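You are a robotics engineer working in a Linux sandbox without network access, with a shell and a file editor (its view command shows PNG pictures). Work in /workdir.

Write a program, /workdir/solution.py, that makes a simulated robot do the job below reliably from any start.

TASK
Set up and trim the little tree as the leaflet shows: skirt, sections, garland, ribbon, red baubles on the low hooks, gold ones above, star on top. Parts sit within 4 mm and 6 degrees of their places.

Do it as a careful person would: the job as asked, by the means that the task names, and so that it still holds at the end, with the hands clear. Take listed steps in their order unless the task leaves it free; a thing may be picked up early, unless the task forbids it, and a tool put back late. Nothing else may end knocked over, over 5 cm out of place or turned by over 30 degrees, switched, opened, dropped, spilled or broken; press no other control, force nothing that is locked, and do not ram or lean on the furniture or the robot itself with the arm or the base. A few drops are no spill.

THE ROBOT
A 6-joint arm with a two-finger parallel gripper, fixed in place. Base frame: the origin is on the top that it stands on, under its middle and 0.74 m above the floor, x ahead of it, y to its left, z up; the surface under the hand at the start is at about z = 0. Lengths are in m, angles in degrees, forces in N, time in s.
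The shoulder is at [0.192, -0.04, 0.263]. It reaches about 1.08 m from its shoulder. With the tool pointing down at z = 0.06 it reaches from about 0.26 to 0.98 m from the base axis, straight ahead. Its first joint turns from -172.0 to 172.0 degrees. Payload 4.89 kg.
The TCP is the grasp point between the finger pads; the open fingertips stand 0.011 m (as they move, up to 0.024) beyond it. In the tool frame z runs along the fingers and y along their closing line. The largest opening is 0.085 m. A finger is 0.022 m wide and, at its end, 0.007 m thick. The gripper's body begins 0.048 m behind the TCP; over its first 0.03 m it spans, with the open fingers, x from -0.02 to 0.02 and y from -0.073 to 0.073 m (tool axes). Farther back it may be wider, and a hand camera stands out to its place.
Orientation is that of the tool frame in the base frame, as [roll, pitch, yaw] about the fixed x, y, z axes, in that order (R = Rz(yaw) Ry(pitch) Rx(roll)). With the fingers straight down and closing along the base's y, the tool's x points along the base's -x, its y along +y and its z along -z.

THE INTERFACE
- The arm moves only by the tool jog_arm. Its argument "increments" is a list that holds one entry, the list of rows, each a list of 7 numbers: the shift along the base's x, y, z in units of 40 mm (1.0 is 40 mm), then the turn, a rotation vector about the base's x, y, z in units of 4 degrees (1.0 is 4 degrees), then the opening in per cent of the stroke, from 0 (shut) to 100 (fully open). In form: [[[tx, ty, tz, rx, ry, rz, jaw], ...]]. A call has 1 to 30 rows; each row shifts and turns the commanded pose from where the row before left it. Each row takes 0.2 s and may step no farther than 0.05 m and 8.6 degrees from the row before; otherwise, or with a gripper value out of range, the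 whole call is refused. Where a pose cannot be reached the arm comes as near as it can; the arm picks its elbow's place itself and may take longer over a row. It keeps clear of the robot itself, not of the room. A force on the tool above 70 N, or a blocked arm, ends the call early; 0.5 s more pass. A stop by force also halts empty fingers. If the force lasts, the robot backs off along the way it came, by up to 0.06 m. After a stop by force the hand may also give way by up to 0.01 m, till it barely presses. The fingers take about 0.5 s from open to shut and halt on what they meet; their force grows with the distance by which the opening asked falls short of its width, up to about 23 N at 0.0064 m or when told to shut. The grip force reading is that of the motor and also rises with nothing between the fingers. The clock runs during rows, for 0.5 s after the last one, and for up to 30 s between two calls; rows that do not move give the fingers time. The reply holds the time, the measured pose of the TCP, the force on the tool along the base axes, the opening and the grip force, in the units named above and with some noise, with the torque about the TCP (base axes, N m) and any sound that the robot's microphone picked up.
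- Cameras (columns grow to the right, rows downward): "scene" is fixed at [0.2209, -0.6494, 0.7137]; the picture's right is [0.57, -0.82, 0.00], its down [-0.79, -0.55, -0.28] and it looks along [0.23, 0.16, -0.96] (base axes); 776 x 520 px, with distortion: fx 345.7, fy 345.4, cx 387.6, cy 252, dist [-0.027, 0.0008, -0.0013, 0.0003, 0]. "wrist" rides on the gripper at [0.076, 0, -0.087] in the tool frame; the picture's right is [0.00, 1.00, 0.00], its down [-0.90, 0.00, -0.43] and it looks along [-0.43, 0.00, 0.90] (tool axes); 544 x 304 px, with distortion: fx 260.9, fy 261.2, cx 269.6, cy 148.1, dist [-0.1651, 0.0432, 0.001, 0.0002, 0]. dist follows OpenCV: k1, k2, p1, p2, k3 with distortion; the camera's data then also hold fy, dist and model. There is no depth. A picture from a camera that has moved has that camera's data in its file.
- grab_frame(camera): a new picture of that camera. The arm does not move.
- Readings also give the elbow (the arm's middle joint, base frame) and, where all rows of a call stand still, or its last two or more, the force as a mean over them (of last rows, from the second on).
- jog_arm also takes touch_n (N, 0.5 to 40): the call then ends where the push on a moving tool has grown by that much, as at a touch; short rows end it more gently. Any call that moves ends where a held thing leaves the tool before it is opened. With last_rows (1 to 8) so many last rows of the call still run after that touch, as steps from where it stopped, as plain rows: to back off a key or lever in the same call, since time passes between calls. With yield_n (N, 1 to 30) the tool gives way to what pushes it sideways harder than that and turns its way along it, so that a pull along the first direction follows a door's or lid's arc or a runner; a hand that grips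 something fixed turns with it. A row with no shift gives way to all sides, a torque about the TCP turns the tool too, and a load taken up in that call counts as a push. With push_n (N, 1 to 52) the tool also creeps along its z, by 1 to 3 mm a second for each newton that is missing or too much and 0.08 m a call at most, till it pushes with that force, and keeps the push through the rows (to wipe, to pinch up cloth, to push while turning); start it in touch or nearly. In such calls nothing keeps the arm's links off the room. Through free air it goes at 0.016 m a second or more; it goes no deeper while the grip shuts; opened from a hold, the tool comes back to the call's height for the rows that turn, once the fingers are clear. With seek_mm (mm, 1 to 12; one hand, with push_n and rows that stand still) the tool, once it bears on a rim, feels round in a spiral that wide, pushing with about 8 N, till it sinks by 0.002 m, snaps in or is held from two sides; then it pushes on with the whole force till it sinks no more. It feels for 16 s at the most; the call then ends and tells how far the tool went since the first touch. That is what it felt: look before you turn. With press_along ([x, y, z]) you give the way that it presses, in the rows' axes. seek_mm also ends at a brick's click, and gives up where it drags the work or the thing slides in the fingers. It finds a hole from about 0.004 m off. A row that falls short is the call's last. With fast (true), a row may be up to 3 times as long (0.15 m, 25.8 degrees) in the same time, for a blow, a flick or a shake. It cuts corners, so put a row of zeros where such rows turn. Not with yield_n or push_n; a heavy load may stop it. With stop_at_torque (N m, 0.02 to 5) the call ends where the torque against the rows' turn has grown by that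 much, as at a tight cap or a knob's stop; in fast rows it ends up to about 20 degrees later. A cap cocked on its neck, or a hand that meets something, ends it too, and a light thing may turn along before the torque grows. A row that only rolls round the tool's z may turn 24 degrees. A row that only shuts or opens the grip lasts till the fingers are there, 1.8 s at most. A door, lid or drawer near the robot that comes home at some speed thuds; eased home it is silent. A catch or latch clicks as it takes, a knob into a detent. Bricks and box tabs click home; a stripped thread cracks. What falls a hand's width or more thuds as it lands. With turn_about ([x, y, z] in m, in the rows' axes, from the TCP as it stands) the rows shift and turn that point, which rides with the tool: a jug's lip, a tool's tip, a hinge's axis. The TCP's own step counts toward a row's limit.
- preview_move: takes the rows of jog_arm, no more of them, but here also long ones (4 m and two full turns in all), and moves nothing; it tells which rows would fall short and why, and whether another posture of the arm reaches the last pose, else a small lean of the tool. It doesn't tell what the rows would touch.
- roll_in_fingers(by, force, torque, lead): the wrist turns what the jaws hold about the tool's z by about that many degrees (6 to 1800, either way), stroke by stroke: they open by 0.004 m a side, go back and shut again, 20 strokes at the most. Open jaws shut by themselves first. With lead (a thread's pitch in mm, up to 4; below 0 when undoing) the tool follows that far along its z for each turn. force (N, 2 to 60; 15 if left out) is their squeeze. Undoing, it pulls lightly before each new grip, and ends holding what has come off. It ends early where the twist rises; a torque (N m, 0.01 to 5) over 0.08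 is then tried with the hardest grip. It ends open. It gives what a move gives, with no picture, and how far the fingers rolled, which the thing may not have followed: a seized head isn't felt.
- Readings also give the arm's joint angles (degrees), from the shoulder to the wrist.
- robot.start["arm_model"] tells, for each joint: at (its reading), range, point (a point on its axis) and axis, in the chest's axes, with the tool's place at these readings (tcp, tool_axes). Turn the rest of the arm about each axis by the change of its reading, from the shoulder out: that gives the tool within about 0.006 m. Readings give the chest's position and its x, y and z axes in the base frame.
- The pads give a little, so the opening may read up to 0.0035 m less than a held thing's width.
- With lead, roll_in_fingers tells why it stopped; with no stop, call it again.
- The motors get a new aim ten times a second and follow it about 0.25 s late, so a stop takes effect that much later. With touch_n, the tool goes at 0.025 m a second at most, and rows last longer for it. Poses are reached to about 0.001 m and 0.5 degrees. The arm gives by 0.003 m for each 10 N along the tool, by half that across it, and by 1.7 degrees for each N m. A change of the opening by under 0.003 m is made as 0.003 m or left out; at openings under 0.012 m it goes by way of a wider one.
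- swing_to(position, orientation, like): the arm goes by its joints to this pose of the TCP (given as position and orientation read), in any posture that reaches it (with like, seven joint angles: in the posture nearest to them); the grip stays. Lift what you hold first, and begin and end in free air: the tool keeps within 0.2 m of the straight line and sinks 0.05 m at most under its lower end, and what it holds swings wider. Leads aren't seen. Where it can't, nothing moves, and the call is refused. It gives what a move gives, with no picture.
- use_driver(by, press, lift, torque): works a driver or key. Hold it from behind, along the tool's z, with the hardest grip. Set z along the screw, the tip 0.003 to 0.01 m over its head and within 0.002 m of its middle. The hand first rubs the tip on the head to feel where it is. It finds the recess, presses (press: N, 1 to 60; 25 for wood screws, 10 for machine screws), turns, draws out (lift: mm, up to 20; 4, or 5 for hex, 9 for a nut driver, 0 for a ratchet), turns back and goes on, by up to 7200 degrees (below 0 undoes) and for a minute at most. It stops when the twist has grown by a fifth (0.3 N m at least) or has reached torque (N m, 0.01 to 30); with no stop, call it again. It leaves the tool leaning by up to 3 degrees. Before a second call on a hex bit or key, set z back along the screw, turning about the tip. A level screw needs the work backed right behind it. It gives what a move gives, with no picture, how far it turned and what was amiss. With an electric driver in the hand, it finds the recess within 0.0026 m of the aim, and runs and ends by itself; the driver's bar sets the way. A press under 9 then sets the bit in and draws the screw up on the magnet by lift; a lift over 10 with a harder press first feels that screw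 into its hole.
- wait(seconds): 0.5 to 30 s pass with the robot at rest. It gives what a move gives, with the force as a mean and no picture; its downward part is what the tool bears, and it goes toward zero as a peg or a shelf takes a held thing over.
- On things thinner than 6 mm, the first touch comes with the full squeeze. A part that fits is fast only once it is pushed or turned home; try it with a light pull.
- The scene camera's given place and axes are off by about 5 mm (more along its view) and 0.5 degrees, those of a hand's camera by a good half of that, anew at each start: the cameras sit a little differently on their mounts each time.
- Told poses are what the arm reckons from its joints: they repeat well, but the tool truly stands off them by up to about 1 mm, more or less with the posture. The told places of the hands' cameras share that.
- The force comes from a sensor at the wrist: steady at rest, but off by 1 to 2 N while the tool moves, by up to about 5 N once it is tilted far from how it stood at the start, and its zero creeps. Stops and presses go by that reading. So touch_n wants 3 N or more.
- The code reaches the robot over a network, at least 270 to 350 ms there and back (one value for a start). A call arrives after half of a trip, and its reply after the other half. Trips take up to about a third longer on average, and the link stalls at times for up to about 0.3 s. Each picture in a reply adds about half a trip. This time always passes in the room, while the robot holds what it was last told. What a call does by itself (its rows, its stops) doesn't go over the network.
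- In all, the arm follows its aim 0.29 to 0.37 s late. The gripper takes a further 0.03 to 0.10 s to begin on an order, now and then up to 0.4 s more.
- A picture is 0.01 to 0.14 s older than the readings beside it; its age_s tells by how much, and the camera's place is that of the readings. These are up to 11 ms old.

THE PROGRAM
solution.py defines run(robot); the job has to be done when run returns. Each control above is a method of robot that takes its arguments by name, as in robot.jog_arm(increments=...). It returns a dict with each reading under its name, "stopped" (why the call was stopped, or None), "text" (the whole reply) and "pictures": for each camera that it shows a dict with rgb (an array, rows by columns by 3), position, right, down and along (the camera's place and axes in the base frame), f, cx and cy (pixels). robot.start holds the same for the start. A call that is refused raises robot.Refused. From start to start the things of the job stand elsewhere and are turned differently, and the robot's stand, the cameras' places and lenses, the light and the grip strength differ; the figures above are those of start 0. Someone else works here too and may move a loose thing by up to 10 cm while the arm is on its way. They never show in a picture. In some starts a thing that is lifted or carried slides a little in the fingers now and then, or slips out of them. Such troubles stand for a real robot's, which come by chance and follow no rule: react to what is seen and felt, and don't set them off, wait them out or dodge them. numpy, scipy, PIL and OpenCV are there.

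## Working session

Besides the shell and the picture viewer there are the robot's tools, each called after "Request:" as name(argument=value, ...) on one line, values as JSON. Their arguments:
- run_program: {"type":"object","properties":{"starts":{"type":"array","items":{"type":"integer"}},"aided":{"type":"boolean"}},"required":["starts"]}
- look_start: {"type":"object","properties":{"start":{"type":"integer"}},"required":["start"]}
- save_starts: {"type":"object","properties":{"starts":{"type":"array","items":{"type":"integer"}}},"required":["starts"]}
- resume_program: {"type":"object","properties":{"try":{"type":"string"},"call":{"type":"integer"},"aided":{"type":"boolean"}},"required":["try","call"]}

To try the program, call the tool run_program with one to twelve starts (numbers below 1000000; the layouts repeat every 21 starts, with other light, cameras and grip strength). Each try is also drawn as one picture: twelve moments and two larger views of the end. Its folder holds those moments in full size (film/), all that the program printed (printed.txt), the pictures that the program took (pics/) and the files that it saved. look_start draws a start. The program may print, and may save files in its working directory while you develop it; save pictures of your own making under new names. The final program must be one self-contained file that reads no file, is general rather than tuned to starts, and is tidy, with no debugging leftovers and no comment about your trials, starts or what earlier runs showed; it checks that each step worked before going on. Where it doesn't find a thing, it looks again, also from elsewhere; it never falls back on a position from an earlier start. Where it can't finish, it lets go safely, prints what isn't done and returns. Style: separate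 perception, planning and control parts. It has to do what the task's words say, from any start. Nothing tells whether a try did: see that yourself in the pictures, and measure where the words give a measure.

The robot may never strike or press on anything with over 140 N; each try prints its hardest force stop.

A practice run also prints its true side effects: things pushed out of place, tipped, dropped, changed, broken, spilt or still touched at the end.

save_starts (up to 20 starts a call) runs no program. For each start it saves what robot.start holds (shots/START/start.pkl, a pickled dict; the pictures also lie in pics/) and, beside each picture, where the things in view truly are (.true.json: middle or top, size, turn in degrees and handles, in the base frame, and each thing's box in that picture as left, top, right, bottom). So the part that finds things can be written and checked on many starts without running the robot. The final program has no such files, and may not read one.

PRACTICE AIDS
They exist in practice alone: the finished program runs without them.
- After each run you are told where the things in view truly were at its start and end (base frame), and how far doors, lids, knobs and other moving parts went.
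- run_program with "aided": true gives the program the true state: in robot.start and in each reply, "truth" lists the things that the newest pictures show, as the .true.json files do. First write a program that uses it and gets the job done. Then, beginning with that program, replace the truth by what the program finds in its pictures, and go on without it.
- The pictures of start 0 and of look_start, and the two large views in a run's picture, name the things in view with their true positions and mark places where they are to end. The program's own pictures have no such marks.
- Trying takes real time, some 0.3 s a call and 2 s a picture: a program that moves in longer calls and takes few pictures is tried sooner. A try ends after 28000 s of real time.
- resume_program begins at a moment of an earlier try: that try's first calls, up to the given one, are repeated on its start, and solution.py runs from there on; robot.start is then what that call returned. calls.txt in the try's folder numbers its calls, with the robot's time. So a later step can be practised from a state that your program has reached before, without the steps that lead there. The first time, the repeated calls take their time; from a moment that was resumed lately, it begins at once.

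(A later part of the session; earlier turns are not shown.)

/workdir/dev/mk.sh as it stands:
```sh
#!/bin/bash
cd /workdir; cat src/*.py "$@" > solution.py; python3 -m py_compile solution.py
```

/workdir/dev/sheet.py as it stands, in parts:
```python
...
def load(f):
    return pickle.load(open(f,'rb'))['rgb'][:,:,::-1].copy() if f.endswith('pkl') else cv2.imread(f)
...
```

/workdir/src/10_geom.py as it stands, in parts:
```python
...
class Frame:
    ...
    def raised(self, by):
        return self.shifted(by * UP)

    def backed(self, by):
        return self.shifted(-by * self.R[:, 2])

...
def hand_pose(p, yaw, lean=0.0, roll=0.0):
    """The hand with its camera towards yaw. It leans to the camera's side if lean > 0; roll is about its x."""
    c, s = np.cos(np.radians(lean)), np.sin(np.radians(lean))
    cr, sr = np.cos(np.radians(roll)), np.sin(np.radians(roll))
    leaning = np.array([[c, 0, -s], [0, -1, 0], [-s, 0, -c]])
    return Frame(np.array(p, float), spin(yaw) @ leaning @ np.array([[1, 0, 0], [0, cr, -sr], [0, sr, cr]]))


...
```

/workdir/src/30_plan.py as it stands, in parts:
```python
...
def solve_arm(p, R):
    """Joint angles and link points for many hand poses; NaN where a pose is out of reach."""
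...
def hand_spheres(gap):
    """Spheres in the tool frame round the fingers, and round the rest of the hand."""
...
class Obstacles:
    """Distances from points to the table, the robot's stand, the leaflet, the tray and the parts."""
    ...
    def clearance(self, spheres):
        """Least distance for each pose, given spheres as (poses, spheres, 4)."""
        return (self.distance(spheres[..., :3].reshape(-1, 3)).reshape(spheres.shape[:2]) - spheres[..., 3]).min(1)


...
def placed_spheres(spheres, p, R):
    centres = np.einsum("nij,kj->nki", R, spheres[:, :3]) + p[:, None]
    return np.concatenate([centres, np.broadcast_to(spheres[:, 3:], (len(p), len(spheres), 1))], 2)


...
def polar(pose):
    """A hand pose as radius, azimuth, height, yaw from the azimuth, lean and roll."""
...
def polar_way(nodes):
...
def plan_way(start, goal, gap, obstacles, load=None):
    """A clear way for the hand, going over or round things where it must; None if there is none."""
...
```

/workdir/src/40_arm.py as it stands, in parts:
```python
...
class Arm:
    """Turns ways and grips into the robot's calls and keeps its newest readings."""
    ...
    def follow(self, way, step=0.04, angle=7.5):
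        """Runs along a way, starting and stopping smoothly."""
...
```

View /workdir/view/a.png

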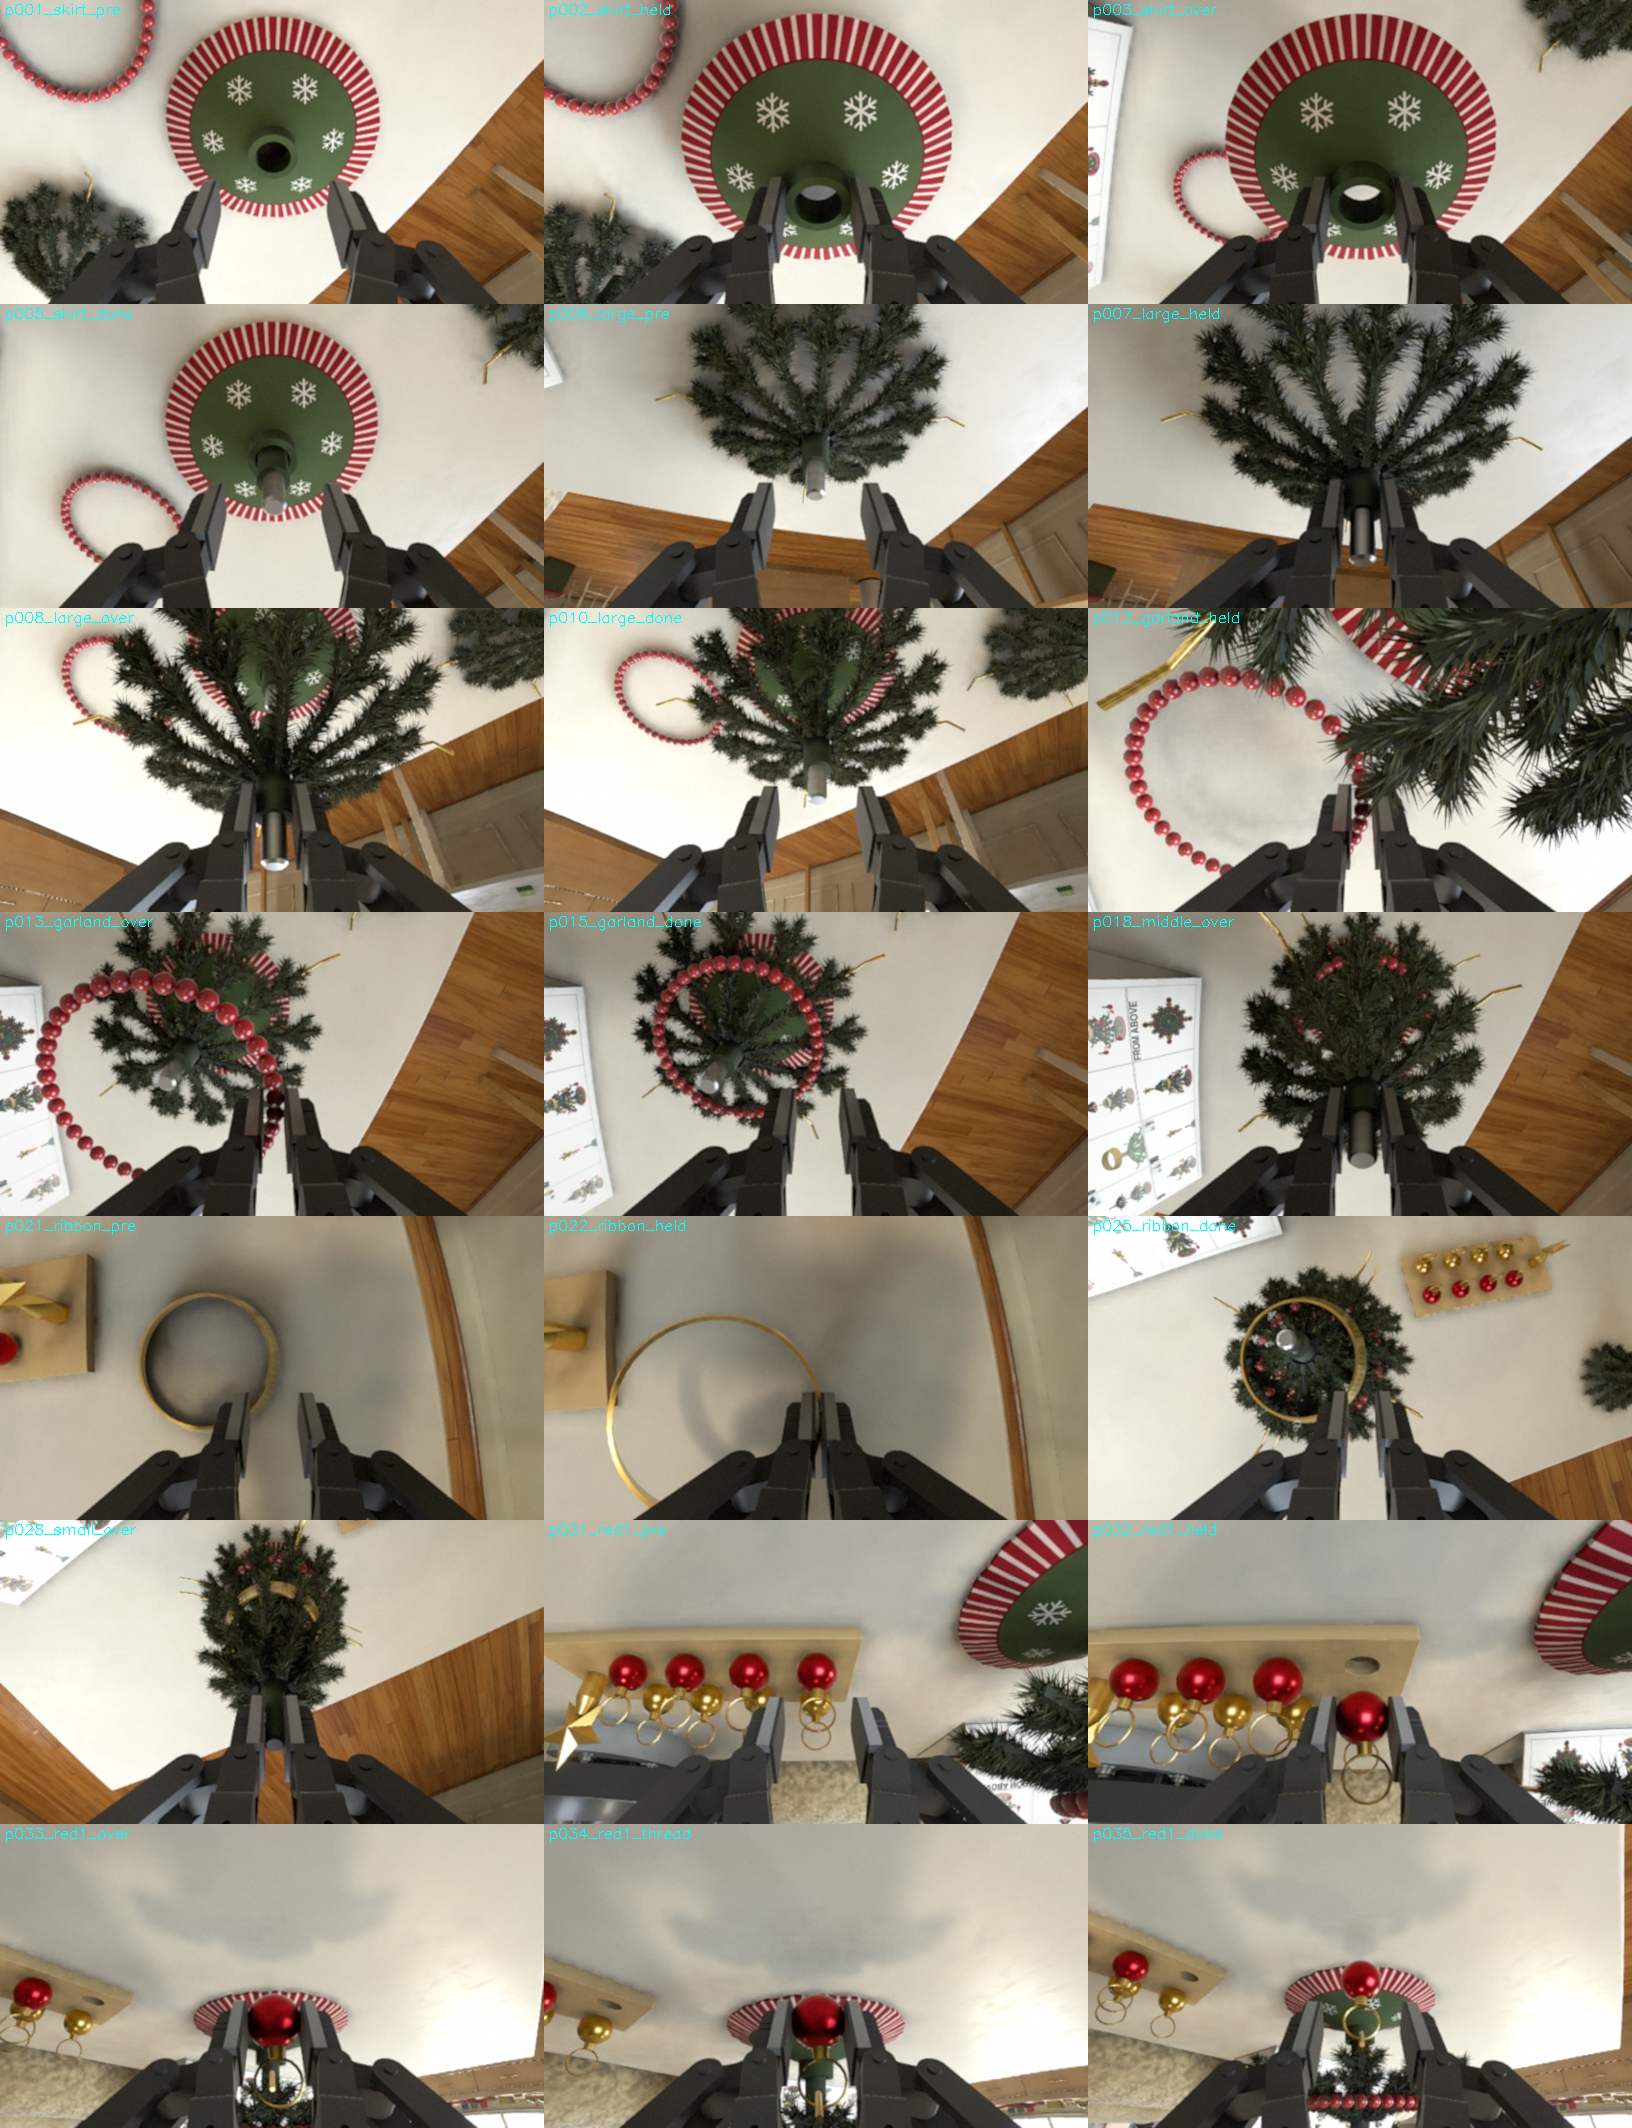

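```bash
cd /workdir; cat > dev/e4.py <<'EOF'
import pickle
def rows_of(start, poses):
    rows, last = [], start
    for pose in poses:
        w = Rotation.from_matrix(pose.R @ last.R.T).as_rotvec(degrees=True)
        rows.append([float(v) for v in (*((pose.p - last.p) / 0.04), *(w / 4), 42)]); last = pose
    return rows
def run(robot):
    arm = Arm(robot); ob = Obstacles([])
    arm.opening = 0.036
    arm.follow(plan_way(arm.pose, hand_pose([0.3, -0.3, 0.2], 90), 0.085, ob))
    g = hand_pose([0.2475, -0.2805, 0.0347], 178, 33)
    r = robot.preview_move(increments=[rows_of(arm.pose, [g.raised(0.1), g.backed(0.05), g.backed(0.04), g.backed(0.03), g])]); print(r)
    rng = np.random.default_rng(0); out = []
    while len(out) < 400:
        g = hand_pose([rng.uniform(0.08, 0.32), rng.uniform(-0.42, 0.05), rng.uniform(0.025, 0.06)], rng.uniform(0, 360), rng.choice([-60, -45, -30, 0, 20, 33]))
        q, _ = solve_arm(g.p[None], g.R[None])
        if not (q[0, 2] < 166 and abs(q[0, 5]) < 170 and 10 < q[0, 4] < 170): continue
        tips, body = hand_spheres(0.036)
        if ob.clearance(placed_spheres(np.vstack([tips, body]), g.p[None], g.R[None]))[0] < -0.005: continue
        a, b = polar(arm.pose), polar(g); m = b.copy(); m[2] = 0.2; m[0] = max(m[0], 0.4); m2 = b.copy(); m2[2] = 0.15
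        way = polar_way([a, m, m2, b]); way = [way[int(i)] for i in np.linspace(0, len(way) - 1, 12)]
        try: r = robot.preview_move(increments=[rows_of(arm.pose, way)])
        except Exception as e: r = {'text': 'REFUSED ' + str(e)}
        out.append((g.p, g.R, q[0], r['text']))
    pickle.dump(out, open('prev.pkl', 'wb'))
EOF
dev/mk.sh dev/e4.py
```

```text
(no output)
```

Request:
run_program(starts=[1])

```text
start 1: the program ran to its end; ended at 150 s after 402 calls; force stops 0; side effects: none; picture: runs/008_start1/film.png
truly, at the start (base frame, m): little tree stand middle [0.313, -0.498, 0.047], turned 68.0 degrees; mini red bauble middle [0.255, -0.326, 0.034], turned 88.0 degrees; mini red bauble middle [0.257, -0.281, 0.034], turned 88.0 degrees; large tree section middle [0.304, -0.911, 0.047], turned 99.0 degrees; mini red bauble middle [0.259, -0.235, 0.034], turned 88.0 degrees; mini red bauble middle [0.26, -0.189, 0.034], turned 88.0 degrees; small tree section middle [0.456, -0.054, 0.05], turned 88.0 degrees; mini gold bauble middle [0.209, -0.325, 0.034], turned 88.0 degrees; mini gold bauble middle [0.211, -0.279, 0.034], turned 88.0 degrees; wired bead garland middle [0.231, -0.659, 0.005], turned 91.0 degrees; mini gold bauble middle [0.213, -0.233, 0.034], turned 88.0 degrees; mini gold bauble middle [0.214, -0.187, 0.034], turned 88.0 degrees; middle tree section middle [0.43, -0.266, 0.044], turned 90.0 degrees; wired ribbon hoop middle [0.293, -0.023, 0.009], turned 82.0 degrees; star topper middle [0.239, -0.138, 0.049], turned 88.0 degrees; little tree skirt middle [0.408, -0.669, 0.022], turned 91.0 degrees
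truly, at the end (base frame, m): little tree stand middle [0.313, -0.498, 0.047], turned 68.0 degrees; mini red bauble middle [0.255, -0.326, 0.034], turned 88.0 degrees; mini red bauble middle [0.257, -0.281, 0.034], turned 88.0 degrees; large tree section middle [0.304, -0.911, 0.047], turned 99.0 degrees; mini red bauble middle [0.259, -0.235, 0.034], turned 88.0 degrees; mini red bauble middle [0.26, -0.189, 0.034], turned 88.0 degrees; small tree section middle [0.456, -0.054, 0.05], turned 88.0 degrees; mini gold bauble middle [0.209, -0.325, 0.034], turned 88.0 degrees; mini gold bauble middle [0.211, -0.279, 0.034], turned 88.0 degrees; wired bead garland middle [0.231, -0.659, 0.005], turned 91.0 degrees; mini gold bauble middle [0.213, -0.233, 0.034], turned 88.0 degrees; mini gold bauble middle [0.214, -0.187, 0.034], turned 88.0 degrees; middle tree section middle [0.43, -0.266, 0.044], turned 90.0 degrees; wired ribbon hoop middle [0.293, -0.023, 0.009], turned 82.0 degrees; star topper middle [0.239, -0.138, 0.049], turned 88.0 degrees; little tree skirt middle [0.408, -0.669, 0.022], turned 91.0 degrees
{'stopped': None, 'text': 'every row is in reach', 'every row is in reach': '', 'pictures': {}}
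```

```bash
cd /workdir; cat runs/008_start1/printed.txt | cut -c1-1500; python3 -c "
import pickle,numpy as np
np.set_printoptions(precision=2,suppress=True)
o=pickle.load(open('runs/008_start1/prev.pkl','rb'))
for p,R,q,t in o[:14]: print(p,q.round(),t[:400].replace('\n',' | '))
"
```

```text
{'stopped': None, 'text': 'every row is in reach', 'every row is in reach': '', 'pictures': {}}
[ 0.23 -0.29  0.03] [-115.   29.  153.  155.   53.   50.] would fall short: row 7, 8, 9, 10, 11, 12 (row 7: the arm would meet the robot's body; short by 0.032 m and 2.0 degrees; no clear posture reaches the last pose from here; it does with the tool turned by [-2.0, 15.0, 0.0] degrees about the base axes)
[ 0.26 -0.34  0.06] [-51.  37. 123. 126. 142. -49.] every row is in reach
[ 0.15 -0.22  0.03] [-120.   33.  137.  111.   77.    8.] would fall short: row 8, 9, 10, 11, 12 (row 8: the arm would meet the robot's body; short by 0.01 m and 0.0 degrees; no clear posture reaches the last pose from here; it does with the tool turned by [5.0, 5.0, 13.0] degrees about the base axes)
[ 0.24 -0.13  0.04] [-55.  14. 158. 160. 106. 128.] every row is in reach
[ 0.32 -0.1   0.05] [ -66.    9.  158.  153.   76. -136.] every row is in reach
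[ 0.29 -0.31  0.05] [-91.  22. 141. 146.  65.  55.] every row is in reach
[ 0.27 -0.31  0.06] [-64.  21. 141. 160. 110.  95.] every row is in reach
[ 0.16 -0.35  0.04] [-91.  23. 132. 136.  96. 163.] every row is in reach
[ 0.22 -0.28  0.05] [-77.  30. 160. 207. 100.  30.] would fall short: row 10, 11, 12 (row 10: the arm would meet the robot's body; short by 0.02 m and 0.0 degrees; no clear posture reaches the last pose from here; it does with the tool turned by [4.0, 13.0, -5.0] degrees about the base axes)
[ 0.17 -0.37  0.05] [-78.  28. 126. 132. 115. 133.] every row is in reach
[0.32 0.03 0.04] [ -25.   14.  163.  177.   90. -118.] would fall short: row 12 (row 12: the arm would meet the robot's body; short by 0.067 m and 0.0 degrees; no clear posture reaches the last pose from here; it does with the tool turned by [1.0, -15.0, 0.0] degrees about the base axes)
[ 0.2  -0.17  0.05] [-62.  22. 139. 120. 112. -24.] every row is in reach
[0.3  0.03 0.03] [  24.   85.  155.  266.  146. -121.] would fall short: row 10, 11, 12 (row 10: the arm would meet the robot's body; short by 0.057 m and 0.0 degrees; no clear posture reaches the last pose from here; it does with the tool turned by [-23.0, -6.0, -18.0] degrees about the base axes)
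[ 0.31 -0.35  0.06] [-65.  31. 112. 113. 103. 158.] every row is in reach
```

```bash
cd /workdir && ls && wc -l src/*.py dev/*.py && cat src/00_head.py src/10_geom.py
```

```text
__pycache__
dev
pics
runs
shots
solution.py
src
start0
view
   13 src/00_head.py
  150 src/10_geom.py
  234 src/30_plan.py
   85 src/40_arm.py
  451 dev/_all.py
  130 dev/a1.py
   62 dev/base.py
   11 dev/e1.py
   24 dev/e2.py
   20 dev/e3.py
   26 dev/e4.py
   25 dev/lib.py
   34 dev/rect.py
   21 dev/sheet.py
 1286 total
"""Sets up and trims the little tree in the leaflet's order.

The file has four parts: the geometry of the robot and the kit, perception (wrist camera),
planning (reach and clearance) and control (the arm and the steps of the job).
Lengths are in metres and angles in degrees, in the base frame unless stated otherwise.
"""
from dataclasses import dataclass, field, replace

import cv2
import numpy as np
from scipy import ndimage, optimize
from scipy.spatial.transform import Rotation, Slerp


# ======================================================================================
# Geometry
# ======================================================================================

UP = np.array([0.0, 0.0, 1.0])


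def heading(angle):
    """Level unit vector(s) at this angle from the x axis."""
    a = np.radians(angle)
    return np.stack([np.cos(a), np.sin(a), np.zeros_like(a)], -1)


def bearing(v):
    return float(np.degrees(np.arctan2(v[1], v[0])))


def wrap(angle, period=360.0):
    return (angle + period / 2) % period - period / 2


def unit(v):
    return v / np.linalg.norm(v, axis=-1, keepdims=True)


def spin(angle):
    """Rotation about the vertical."""
    return np.column_stack([heading(angle), heading(angle + 90), UP])


def turn(vector):
    """Rotation given as a vector in degrees."""
    return Rotation.from_rotvec(vector, degrees=True).as_matrix()


@dataclass(frozen=True)
class Frame:
    """A rigid placement. A part's frame has its origin at its foot and z along its axis."""
    p: np.ndarray
    R: np.ndarray = field(default_factory=lambda: np.eye(3))

    def __call__(self, points):
        return np.asarray(points, float) @ self.R.T + self.p

    def __matmul__(self, other):
        return Frame(self(other.p), self.R @ other.R)

    def inverse(self):
        return Frame(-self.R.T @ self.p, self.R.T)

    def shifted(self, by):
        return Frame(self.p + by, self.R)

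    def raised(self, by):
        return self.shifted(by * UP)

    def backed(self, by):
        return self.shifted(-by * self.R[:, 2])

    @property
    def yaw(self):
        return bearing(self.R[:, 0])

    @property
    def tilt(self):
        return float(np.degrees(np.arccos(np.clip(self.R[2, 2], -1, 1))))


def upright(p, yaw=0.0):
    return Frame(np.array(p, float), spin(yaw))


def hand_pose(p, yaw, lean=0.0, roll=0.0):
    """The hand with its camera towards yaw. It leans to the camera's side if lean > 0; roll is about its x."""
    c, s = np.cos(np.radians(lean)), np.sin(np.radians(lean))
    cr, sr = np.cos(np.radians(roll)), np.sin(np.radians(roll))
    leaning = np.array([[c, 0, -s], [0, -1, 0], [-s, 0, -c]])
    return Frame(np.array(p, float), spin(yaw) @ leaning @ np.array([[1, 0, 0], [0, cr, -sr], [0, sr, cr]]))


def hand_angles(pose):
    """Yaw, lean and roll as hand_pose takes them."""
    lean = float(np.degrees(np.arcsin(np.clip(-pose.R[2, 0], -1, 1))))
    rest = hand_pose(pose.p, pose.yaw, lean).R.T @ pose.R
    return pose.yaw, lean, float(np.degrees(np.arctan2(rest[2, 1], rest[1, 1])))


# --- The robot ---

SHOULDER = np.array([0.06, 0.0, 0.263])          # on the first joint's axis
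UPPER_ARM, FOREARM, WRIST_OFFSET, WRIST_LINK, TOOL_LENGTH = 0.425, 0.392, 0.134, 0.1, 0.242
JOINT_LOW = np.array([-150.0, -90.0, 14.0, -60.0, 22.0, -171.0])
JOINT_HIGH = np.array([60.0, 105.0, 160.0, 265.0, 158.0, 171.0])
STROKE = 0.085
CAMERA_AT = np.array([0.076, 0.0, -0.087])       # in the tool frame
CAMERA_LOOKS = np.array([-0.43, 0.0, 0.903])
CAMERA_SLANT = 25.5


def fingertip(gap):
    """How far the fingertips stand beyond the TCP at this opening."""
    return float(np.sqrt(0.057 ** 2 - (gap / 2 - 0.0052) ** 2) - 0.0327)


# --- The kit ---

@dataclass(frozen=True)
class Kind:
    """outline: strokes (r0, z0, r1, z1, half thickness) revolved about the part's axis."""
    outline: tuple
    height: float
    radius: float
    shoulder: float = 0.0      # height at which the next part rests
    hook: float = 0.0          # radius of the hooks' notches


KINDS = {
    "stand": Kind(((0.048, 0.004, 0.015, 0.018, 0.004), (0, 0.02, 0, 0.06, 0.0095),
                   (0, 0.06, 0, 0.088, 0.0063)), 0.094, 0.052, 0.069),
    "skirt": Kind(((0.082, 0.002, 0.018, 0.024, 0.003), (0.014, 0.026, 0.014, 0.041, 0.003)), 0.044, 0.085),
    "large": Kind(((0.012, 0.045, 0.104, 0.008, 0.007), (0, 0.005, 0, 0.064, 0.0097),
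                   (0, 0.06, 0, 0.092, 0.0063)), 0.098, 0.11, 0.073, 0.124),
    "garland": Kind(((0.065, 0.005, 0.065, 0.005, 0.005),), 0.010, 0.070),
    "middle": Kind(((0.012, 0.039, 0.079, 0.008, 0.007), (0, 0.005, 0, 0.058, 0.0097),
                    (0, 0.06, 0, 0.086, 0.0063)), 0.092, 0.085, 0.067, 0.099),
    "ribbon": Kind(((0.049, 0.001, 0.045, 0.017, 0.0015),), 0.018, 0.050),
    "small": Kind(((0.008, 0.05, 0.052, 0.008, 0.007), (0, 0.005, 0, 0.099, 0.005)), 0.104, 0.058, 0.084),
    "bauble": Kind(((0, 0.014, 0, 0.014, 0.014),), 0.056, 0.014),
    "star": Kind(((0, 0.009, 0, 0.025, 0.009), (0, 0.03, 0, 0.072, 0.006)), 0.078, 0.029),
}
HOOK_NOTCH_Z, HOOK_TIP_OUT, HOOK_TIP_Z = 0.003, 0.012, 0.014
BALL_RADIUS, LOOP_Z, LOOP_RADIUS = 0.014, 0.0445, 0.011
TRAY_HALF = np.array([0.12, 0.05, 0.005])
TRAY_SEATS = [np.array([x, y, 0.006]) for y in (-0.023, 0.023) for x in (-0.092, -0.046, 0.0, 0.046)]
TRAY_STAR = np.array([0.096, 0.0, 0.010])
LEAFLET_WIDTH, LEAFLET_HEIGHT, LEAFLET_LEAN = 0.42, 0.297, 30.0


@dataclass
class Part:
    name: str
    kind: str
    frame: Frame = None
    fitted: bool = False

    @property
    def shape(self):
        return KINDS[self.kind]
```

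```bash
cd /workdir && cat src/30_plan.py src/40_arm.py
```

```text
# ======================================================================================
# Planning
# ======================================================================================

def solve_arm(p, R):
    """Joint angles and link points for many hand poses; NaN where a pose is out of reach."""
    z = R[:, :, 2]
    wrist = p - TOOL_LENGTH * z
    w = wrist - SHOULDER
    with np.errstate(invalid="ignore"):
        q1 = np.arctan2(w[:, 1], w[:, 0]) - np.arcsin(WRIST_OFFSET / np.hypot(w[:, 0], w[:, 1]))
        out, side = heading(np.degrees(q1)), heading(np.degrees(q1) + 90)
        q5 = np.arccos(np.sum(z * side, 1))
        slope = np.arctan2(np.sum(z * out, 1), z[:, 2]) % (2 * np.pi) - np.pi / 2
        link = np.sin(slope)[:, None] * out + np.cos(slope)[:, None] * UP
        reach, rise = np.sum((w - WRIST_LINK * link) * out, 1), (w - WRIST_LINK * link)[:, 2]
        q3 = np.arccos((reach ** 2 + rise ** 2 - UPPER_ARM ** 2 - FOREARM ** 2) / (2 * UPPER_ARM * FOREARM))
    q2 = np.arctan2(reach, rise) - np.arctan2(FOREARM * np.sin(q3), UPPER_ARM + FOREARM * np.cos(q3))
    q6 = np.arctan2(np.sum(np.cross(-link, R[:, :, 0]) * z, 1), np.sum(-link * R[:, :, 0], 1))
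    angles = np.degrees(np.stack([q1, q2, q3, q2 + q3 - slope + np.pi / 2, q5, q6], 1))
    elbow = SHOULDER + UPPER_ARM * (np.sin(q2)[:, None] * out + np.cos(q2)[:, None] * UP)
    return angles, (wrist, link, side, elbow)


def arm_spheres(wrist, link, side, elbow):
    """Spheres (poses, spheres, 4) round the wrist links, and round the forearm and upper arm."""
    def chain(a, b, r0, r1, n):
        t = np.linspace(0, 1, n)[None, :, None]
        return np.concatenate([a[:, None] * (1 - t) + b[:, None] * t,
                               np.broadcast_to(r0 + (r1 - r0) * t, (len(a), n, 1))], 2)
    knee = wrist - WRIST_LINK * link
    near = [chain(wrist, knee - 0.02 * link, 0.044, 0.044, 4), chain(knee, knee - 0.15 * side, 0.044, 0.044, 5)]
    far = [chain(knee - 0.127 * side, elbow, 0.042, 0.052, 11),
           chain(elbow + 0.14 * side, SHOULDER + 0.14 * side, 0.062, 0.066, 9)]
    return np.concatenate(near, 1), np.concatenate(far, 1)


def hand_spheres(gap):
    """Spheres in the tool frame round the fingers, and round the rest of the hand."""
    g, tip = gap / 2, fingertip(gap)
    fingers, body = [], []
    for s in (-1, 1):
        for x in (-1, 1):
            fingers += [(0.007 * x, s * (g + 0.004), tip - 0.004 - 0.009 * k, 0.004) for k in range(4)]
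            fingers += [(0.005 * x, s * (g + 0.009), tip - back, 0.005) for back in (0.012, 0.022, 0.032)]
            fingers += [(0.011 * x, s * (g + 0.008), tip - 0.046, 0.0085),
                        (0.005 * x, s * (g + 0.024), tip - 0.048, 0.008)]
        joint, driver = np.array([g + 0.024, tip - 0.048]), np.array([0.061, -0.072 - 0.25 * g])
        for t in (0.33, 0.67, 1.0):
            y, z = joint + t * (driver - joint)
            body.append((0, s * y, z, 0.012))
        body += [(0, s * 0.018, -0.07, 0.022), (0, s * 0.018, -0.09, 0.025),
                 (-0.042, s * 0.008, -0.094, 0.016), (-0.042, s * 0.008, -0.11, 0.016)]
    body += [(0, 0, -z, 0.04) for z in np.arange(0.13, 0.28, 0.028)]
    body += [(0.082, 0, -0.099, 0.021), (0.055, 0, -0.115, 0.014)]
    return np.array(fingers), np.array(body)


def part_spheres(kind):
    """Spheres in a part's own frame that cover it while it is carried."""
    shape, spheres = KINDS[kind], []
    for r0, z0, r1, z1, thick in shape.outline:
        for t in (0.0, 0.5, 1.0):
            r, z = r0 + t * (r1 - r0), z0 + t * (z1 - z0)
            spheres += [(*(r * heading(a) + z * UP), thick) for a in np.linspace(0, 360, 1 + int(r * 200), False)]
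    return np.array(spheres + part_extras(kind))


def part_extras(kind):
    """Spheres round those features of a part that are not round about its axis."""
    shape = KINDS[kind]
    if shape.hook:
        wire = ((shape.hook - 0.008, 0.006), (shape.hook, HOOK_NOTCH_Z), (shape.hook + 0.009, 0.011))
        return [(*(r * heading(a) + z * UP), 0.004) for a in (0, 90, 180, 270) for r, z in wire]
    if kind == "bauble":
        return [(LOOP_RADIUS * np.cos(a), 0, LOOP_Z + LOOP_RADIUS * np.sin(a), 0.002) for a in np.arange(8) * np.pi / 4]
    if kind == "star":
        return [(r * np.sin(a), 0, 0.048 + r * np.cos(a), thick)
                for a in np.arange(5) * 2 * np.pi / 5 for r, thick in ((0.028, 0.002), (0.017, 0.005))]
    return []


class Obstacles:
    """Distances from points to the table, the robot's stand, the leaflet, the tray and the parts."""

    def __init__(self, parts, tray=None, leaflet=None):
        self.boxes = [(upright([0.015, -0.04, 0.083]), np.array([0.135, 0.17, 0.017]))]
        if tray is not None:
            self.boxes.append((tray.raised(TRAY_HALF[2]), TRAY_HALF))
        if leaflet is not None:
            sheet = leaflet @ Frame(np.zeros(3), turn([0, -LEAFLET_LEAN, 0])) @ upright([-0.02, 0, LEAFLET_HEIGHT / 2])
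            self.boxes.append((sheet, np.array([0.025, LEAFLET_WIDTH / 2 + 0.005, LEAFLET_HEIGHT / 2 + 0.005])))
        self.solids = [(upright([-0.09, -0.168, 0]), np.array([[0, 0.1, 0, 1.2, 0.026]]))]
        self.spheres = []
        for part in parts:
            if part.frame is not None:
                self.solids.append((part.frame, np.array(part.shape.outline)))
                self.spheres += [(*part.frame(s[:3]), s[3]) for s in part_extras(part.kind)]
        self.spheres = np.array(self.spheres).reshape(-1, 4)

    def distance(self, points):
        best = points[:, 2].copy()
        for frame, half in self.boxes:
            d = np.abs((points - frame.p) @ frame.R) - half
            best = np.minimum(best, np.linalg.norm(np.maximum(d, 0), axis=1) + np.minimum(d.max(1), 0))
        for frame, strokes in self.solids:
            local = (points - frame.p) @ frame.R
            r, z = np.hypot(local[:, 0], local[:, 1]), local[:, 2]
            for r0, z0, r1, z1, thick in strokes:
                dr, dz = r1 - r0, z1 - z0
                t = np.clip(((r - r0) * dr + (z - z0) * dz) / (dr * dr + dz * dz + 1e-12), 0, 1)
                best = np.minimum(best, np.hypot(r - r0 - t * dr, z - z0 - t * dz) - thick)
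        if len(self.spheres):
            best = np.minimum(best, (pair_distances(points, self.spheres[:, :3]) - self.spheres[:, 3]).min(1))
        return best

    def clearance(self, spheres):
        """Least distance for each pose, given spheres as (poses, spheres, 4)."""
        return (self.distance(spheres[..., :3].reshape(-1, 3)).reshape(spheres.shape[:2]) - spheres[..., 3]).min(1)


def pair_distances(a, b):
    squares = np.sum(a * a, -1)[..., :, None] + np.sum(b * b, -1)[..., None, :] - 2 * a @ np.swapaxes(b, -1, -2)
    return np.sqrt(np.maximum(squares, 0))


def placed_spheres(spheres, p, R):
    centres = np.einsum("nij,kj->nki", R, spheres[:, :3]) + p[:, None]
    return np.concatenate([centres, np.broadcast_to(spheres[:, 3:], (len(p), len(spheres), 1))], 2)


def clearances(poses, gap, obstacles, load=None, fingers=True):
    """For each hand pose the least distance of robot and load from everything; -1 if out of reach."""
    p, R = np.array([f.p for f in poses]), np.array([f.R for f in poses])
    angles, links = solve_arm(p, R)
    good = np.all((angles > JOINT_LOW) & (angles < JOINT_HIGH), 1)
    result = np.full(len(poses), -1.0)
    if not good.any():
        return result
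    p, R = p[good], R[good]
    near, far = arm_spheres(*(link[good] for link in links))
    tips, body = hand_spheres(gap)
    carried = [body] + ([tips] if fingers else []) + ([load] if load is not None else [])
    hand = placed_spheres(np.vstack(carried), p, R)
    column = np.broadcast_to([[*SHOULDER[:2], z, 0.075] for z in (0.12, 0.17, 0.22, 0.28)], (len(p), 4, 4))
    own = np.concatenate([far, column], 1)
    to_self = pair_distances(hand[..., :3], own[..., :3]) - hand[..., 3:] - own[:, None, :, 3]
    arm_margin = 0.01
    result[good] = np.minimum.reduce([obstacles.clearance(hand),
                                      obstacles.clearance(np.concatenate([near, far], 1)) - arm_margin,
                                      to_self.min((1, 2)) - arm_margin])
    return result


def straight(a, b, step=0.01, angle=3.0):
    """Poses along the straight way from a (left out) to b."""
    spin_by = Rotation.from_matrix(b.R @ a.R.T).as_rotvec(degrees=True)
    n = int(np.ceil(max(np.linalg.norm(b.p - a.p) / step, np.linalg.norm(spin_by) / angle, 1)))
    t = np.arange(1, n + 1)[:, None] / n
    return [Frame(p, R @ a.R) for p, R in zip(a.p + t * (b.p - a.p), turn(t * spin_by))]


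def polar(pose):
    """A hand pose as radius, azimuth, height, yaw from the azimuth, lean and roll."""
    yaw, lean, roll = hand_angles(pose)
    wrist = pose.p - TOOL_LENGTH * pose.R[:, 2] - SHOULDER
    forbidden = bearing(wrist) - np.degrees(np.arcsin(min(1, WRIST_OFFSET / np.hypot(*wrist[:2]))))
    azimuth = bearing(pose.p - SHOULDER)
    return np.array([np.hypot(*(pose.p - SHOULDER)[:2]), azimuth, pose.p[2],
                     (yaw - forbidden) % 360 + forbidden - azimuth, lean, roll])


def polar_way(nodes):
    poses = []
    for a, b in zip(nodes, nodes[1:]):
        d = np.abs(b - a)
        length = np.linalg.norm([d[0], np.radians(d[1]) * max(a[0], b[0]), d[2]])
        n = int(np.ceil(max(length / 0.012, (d[1] + d[3]) / 6, d[4] / 5, d[5] / 5)))
        for k in range(1, n + 1):
            radius, azimuth, z, yaw, lean, roll = a + (b - a) * k / n
            p = SHOULDER * [1, 1, 0] + radius * heading(azimuth) + z * UP
            poses.append(hand_pose(p, azimuth + yaw, lean, roll))
    return poses


def candidate_ways(start, goal):
    """Nodes of ways from start to goal: plain ones first, then ones that sidestep at their ends."""
    a, b = polar(start), polar(goal)
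    heights = [0.0] + [z for z in np.arange(0.10, 0.56, 0.05) if z > min(a[2], b[2])]

    def nodes(first, last, height, radius):
        over = [first.copy(), first.copy(), last.copy(), last.copy()]
        for k, node in enumerate(over):
            node[2] = max(node[2], height)
            if radius and k in (1, 2):
                node[0] = radius
        return [a, first, *over, last, b]

    def sidestep(pose, rng):
        if rng.random() < 0.3:
            return polar(pose)
        return polar(pose.shifted(rng.uniform(0.02, 0.09) * heading(rng.uniform(0, 360)) + rng.uniform(0, 0.03) * UP))

    for radius in (0, 0.55):
        for height in heights:
            yield nodes(a, b, height, radius)
    rng = np.random.default_rng(0)
    for _ in range(250):
        yield nodes(sidestep(start, rng), sidestep(goal, rng), rng.choice(heights), rng.choice([0, 0, 0.42, 0.55, 0.7]))


def plan_way(start, goal, gap, obstacles, load=None):
    """A clear way for the hand, going over or round things where it must; None if there is none."""
    ends = clearances([start, goal], gap, obstacles, load)
    best, best_room = None, -0.001
    for tried, nodes in enumerate(candidate_ways(start, goal)):
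        way = polar_way(nodes)[:-1] + [goal]
        points = np.array([f.p for f in [start] + way])
        angles, _ = solve_arm(points, np.array([f.R for f in [start] + way]))
        if not np.all(np.abs(np.diff(angles, axis=0)) < 25):
            continue
        room = clearances(way, gap, obstacles, load)
        near_ends = [max(end_room, -0.01) - 0.003 + 0.1 * np.linalg.norm(points[1:] - end.p, axis=1)
                     for end_room, end in zip(ends, (start, goal))]
        enough = room >= np.minimum(np.minimum(*near_ends), 0.03)
        if enough.all():
            return way
        if room[~enough].min() > best_room:
            best, best_room = way, room[~enough].min()
        if tried > 60 and best_room > 0.012:
            break
    return best


# ======================================================================================
# Control
# ======================================================================================

class Failure(Exception):
    """A step did not work as planned."""


class Arm:
    """Turns ways and grips into the robot's calls and keeps its newest readings."""

    def __init__(self, robot):
        self.robot = robot
        self.reading = robot.start
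        self.opening = min(self.gap, STROKE)
        self.aim = self.pose

    @property
    def pose(self):
        R = Rotation.from_euler("xyz", self.reading["orientation"], degrees=True).as_matrix()
        return Frame(np.array(self.reading["position"], float), R)

    @property
    def gap(self):
        return float(self.reading["finger_gap"])

    @property
    def force(self):
        return np.array(self.reading["wrist_force"], float)

    def jog(self, poses, **options):
        """One row for each pose. Tells whether all rows ran."""
        rows, last = [], self.aim
        for pose in poses:
            spin_by = Rotation.from_matrix(pose.R @ last.R.T).as_rotvec(degrees=True)
            rows.append([float(v) for v in (*((pose.p - last.p) / 0.04), *(spin_by / 4), 100 * self.opening / STROKE)])
            last = pose
        for first in range(0, len(rows), 30):
            self.reading = self.robot.jog_arm(increments=[rows[first:first + 30]], **options)
            if self.reading["stopped"]:
                self.aim = self.pose
                return False
        self.aim = last
        return True

    def follow(self, way, step=0.04, angle=7.5):
        """Runs along a way, starting and stopping smoothly."""
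        poses = [self.aim] + list(way)
        turns = Rotation.from_matrix([f.R for f in poses])
        points = np.array([f.p for f in poses])
        cost = np.maximum(np.linalg.norm(np.diff(points, axis=0), axis=1) / step,
                          np.degrees((turns[1:] * turns[:-1].inv()).magnitude()) / angle) + 1e-6
        marks = np.concatenate([[0], np.cumsum(cost)])
        n = int(np.ceil(marks[-1] + 2))
        pace = np.minimum(np.minimum(np.arange(1, n + 1), np.arange(n, 0, -1)) / 3, 1)
        at = np.minimum(np.cumsum(pace) / pace.sum(), 1) * marks[-1]
        rows = [Frame(np.array([np.interp(s, marks, points[:, k]) for k in range(3)]), R)
                for s, R in zip(at, Slerp(marks, turns)(at).as_matrix())]
        return self.jog(rows + rows[-1:])

    def reckon(self):
        """In free air the measured pose is the commanded one: this takes out what has crept in."""
        self.aim = self.pose

    def move(self, pose, step=0.02):
        return self.follow([pose], step, 5.0)

    def feel(self, pose, force, step=0.0015):
        """Creeps straight to a pose. Tells whether it met something on the way."""
        way = straight(self.aim, pose, step)
        return not self.jog(way, touch_n=force)

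    def grip(self, opening):
        self.opening = float(np.clip(opening, 0, STROKE))
        self.jog([self.aim])

    def rest(self):
        """The force on the tool at rest."""
        self.reading = self.robot.wait(seconds=0.5)
        return self.force

    def picture(self, camera="wrist"):
        return self.robot.grab_frame(camera=camera)["pictures"][camera]
```

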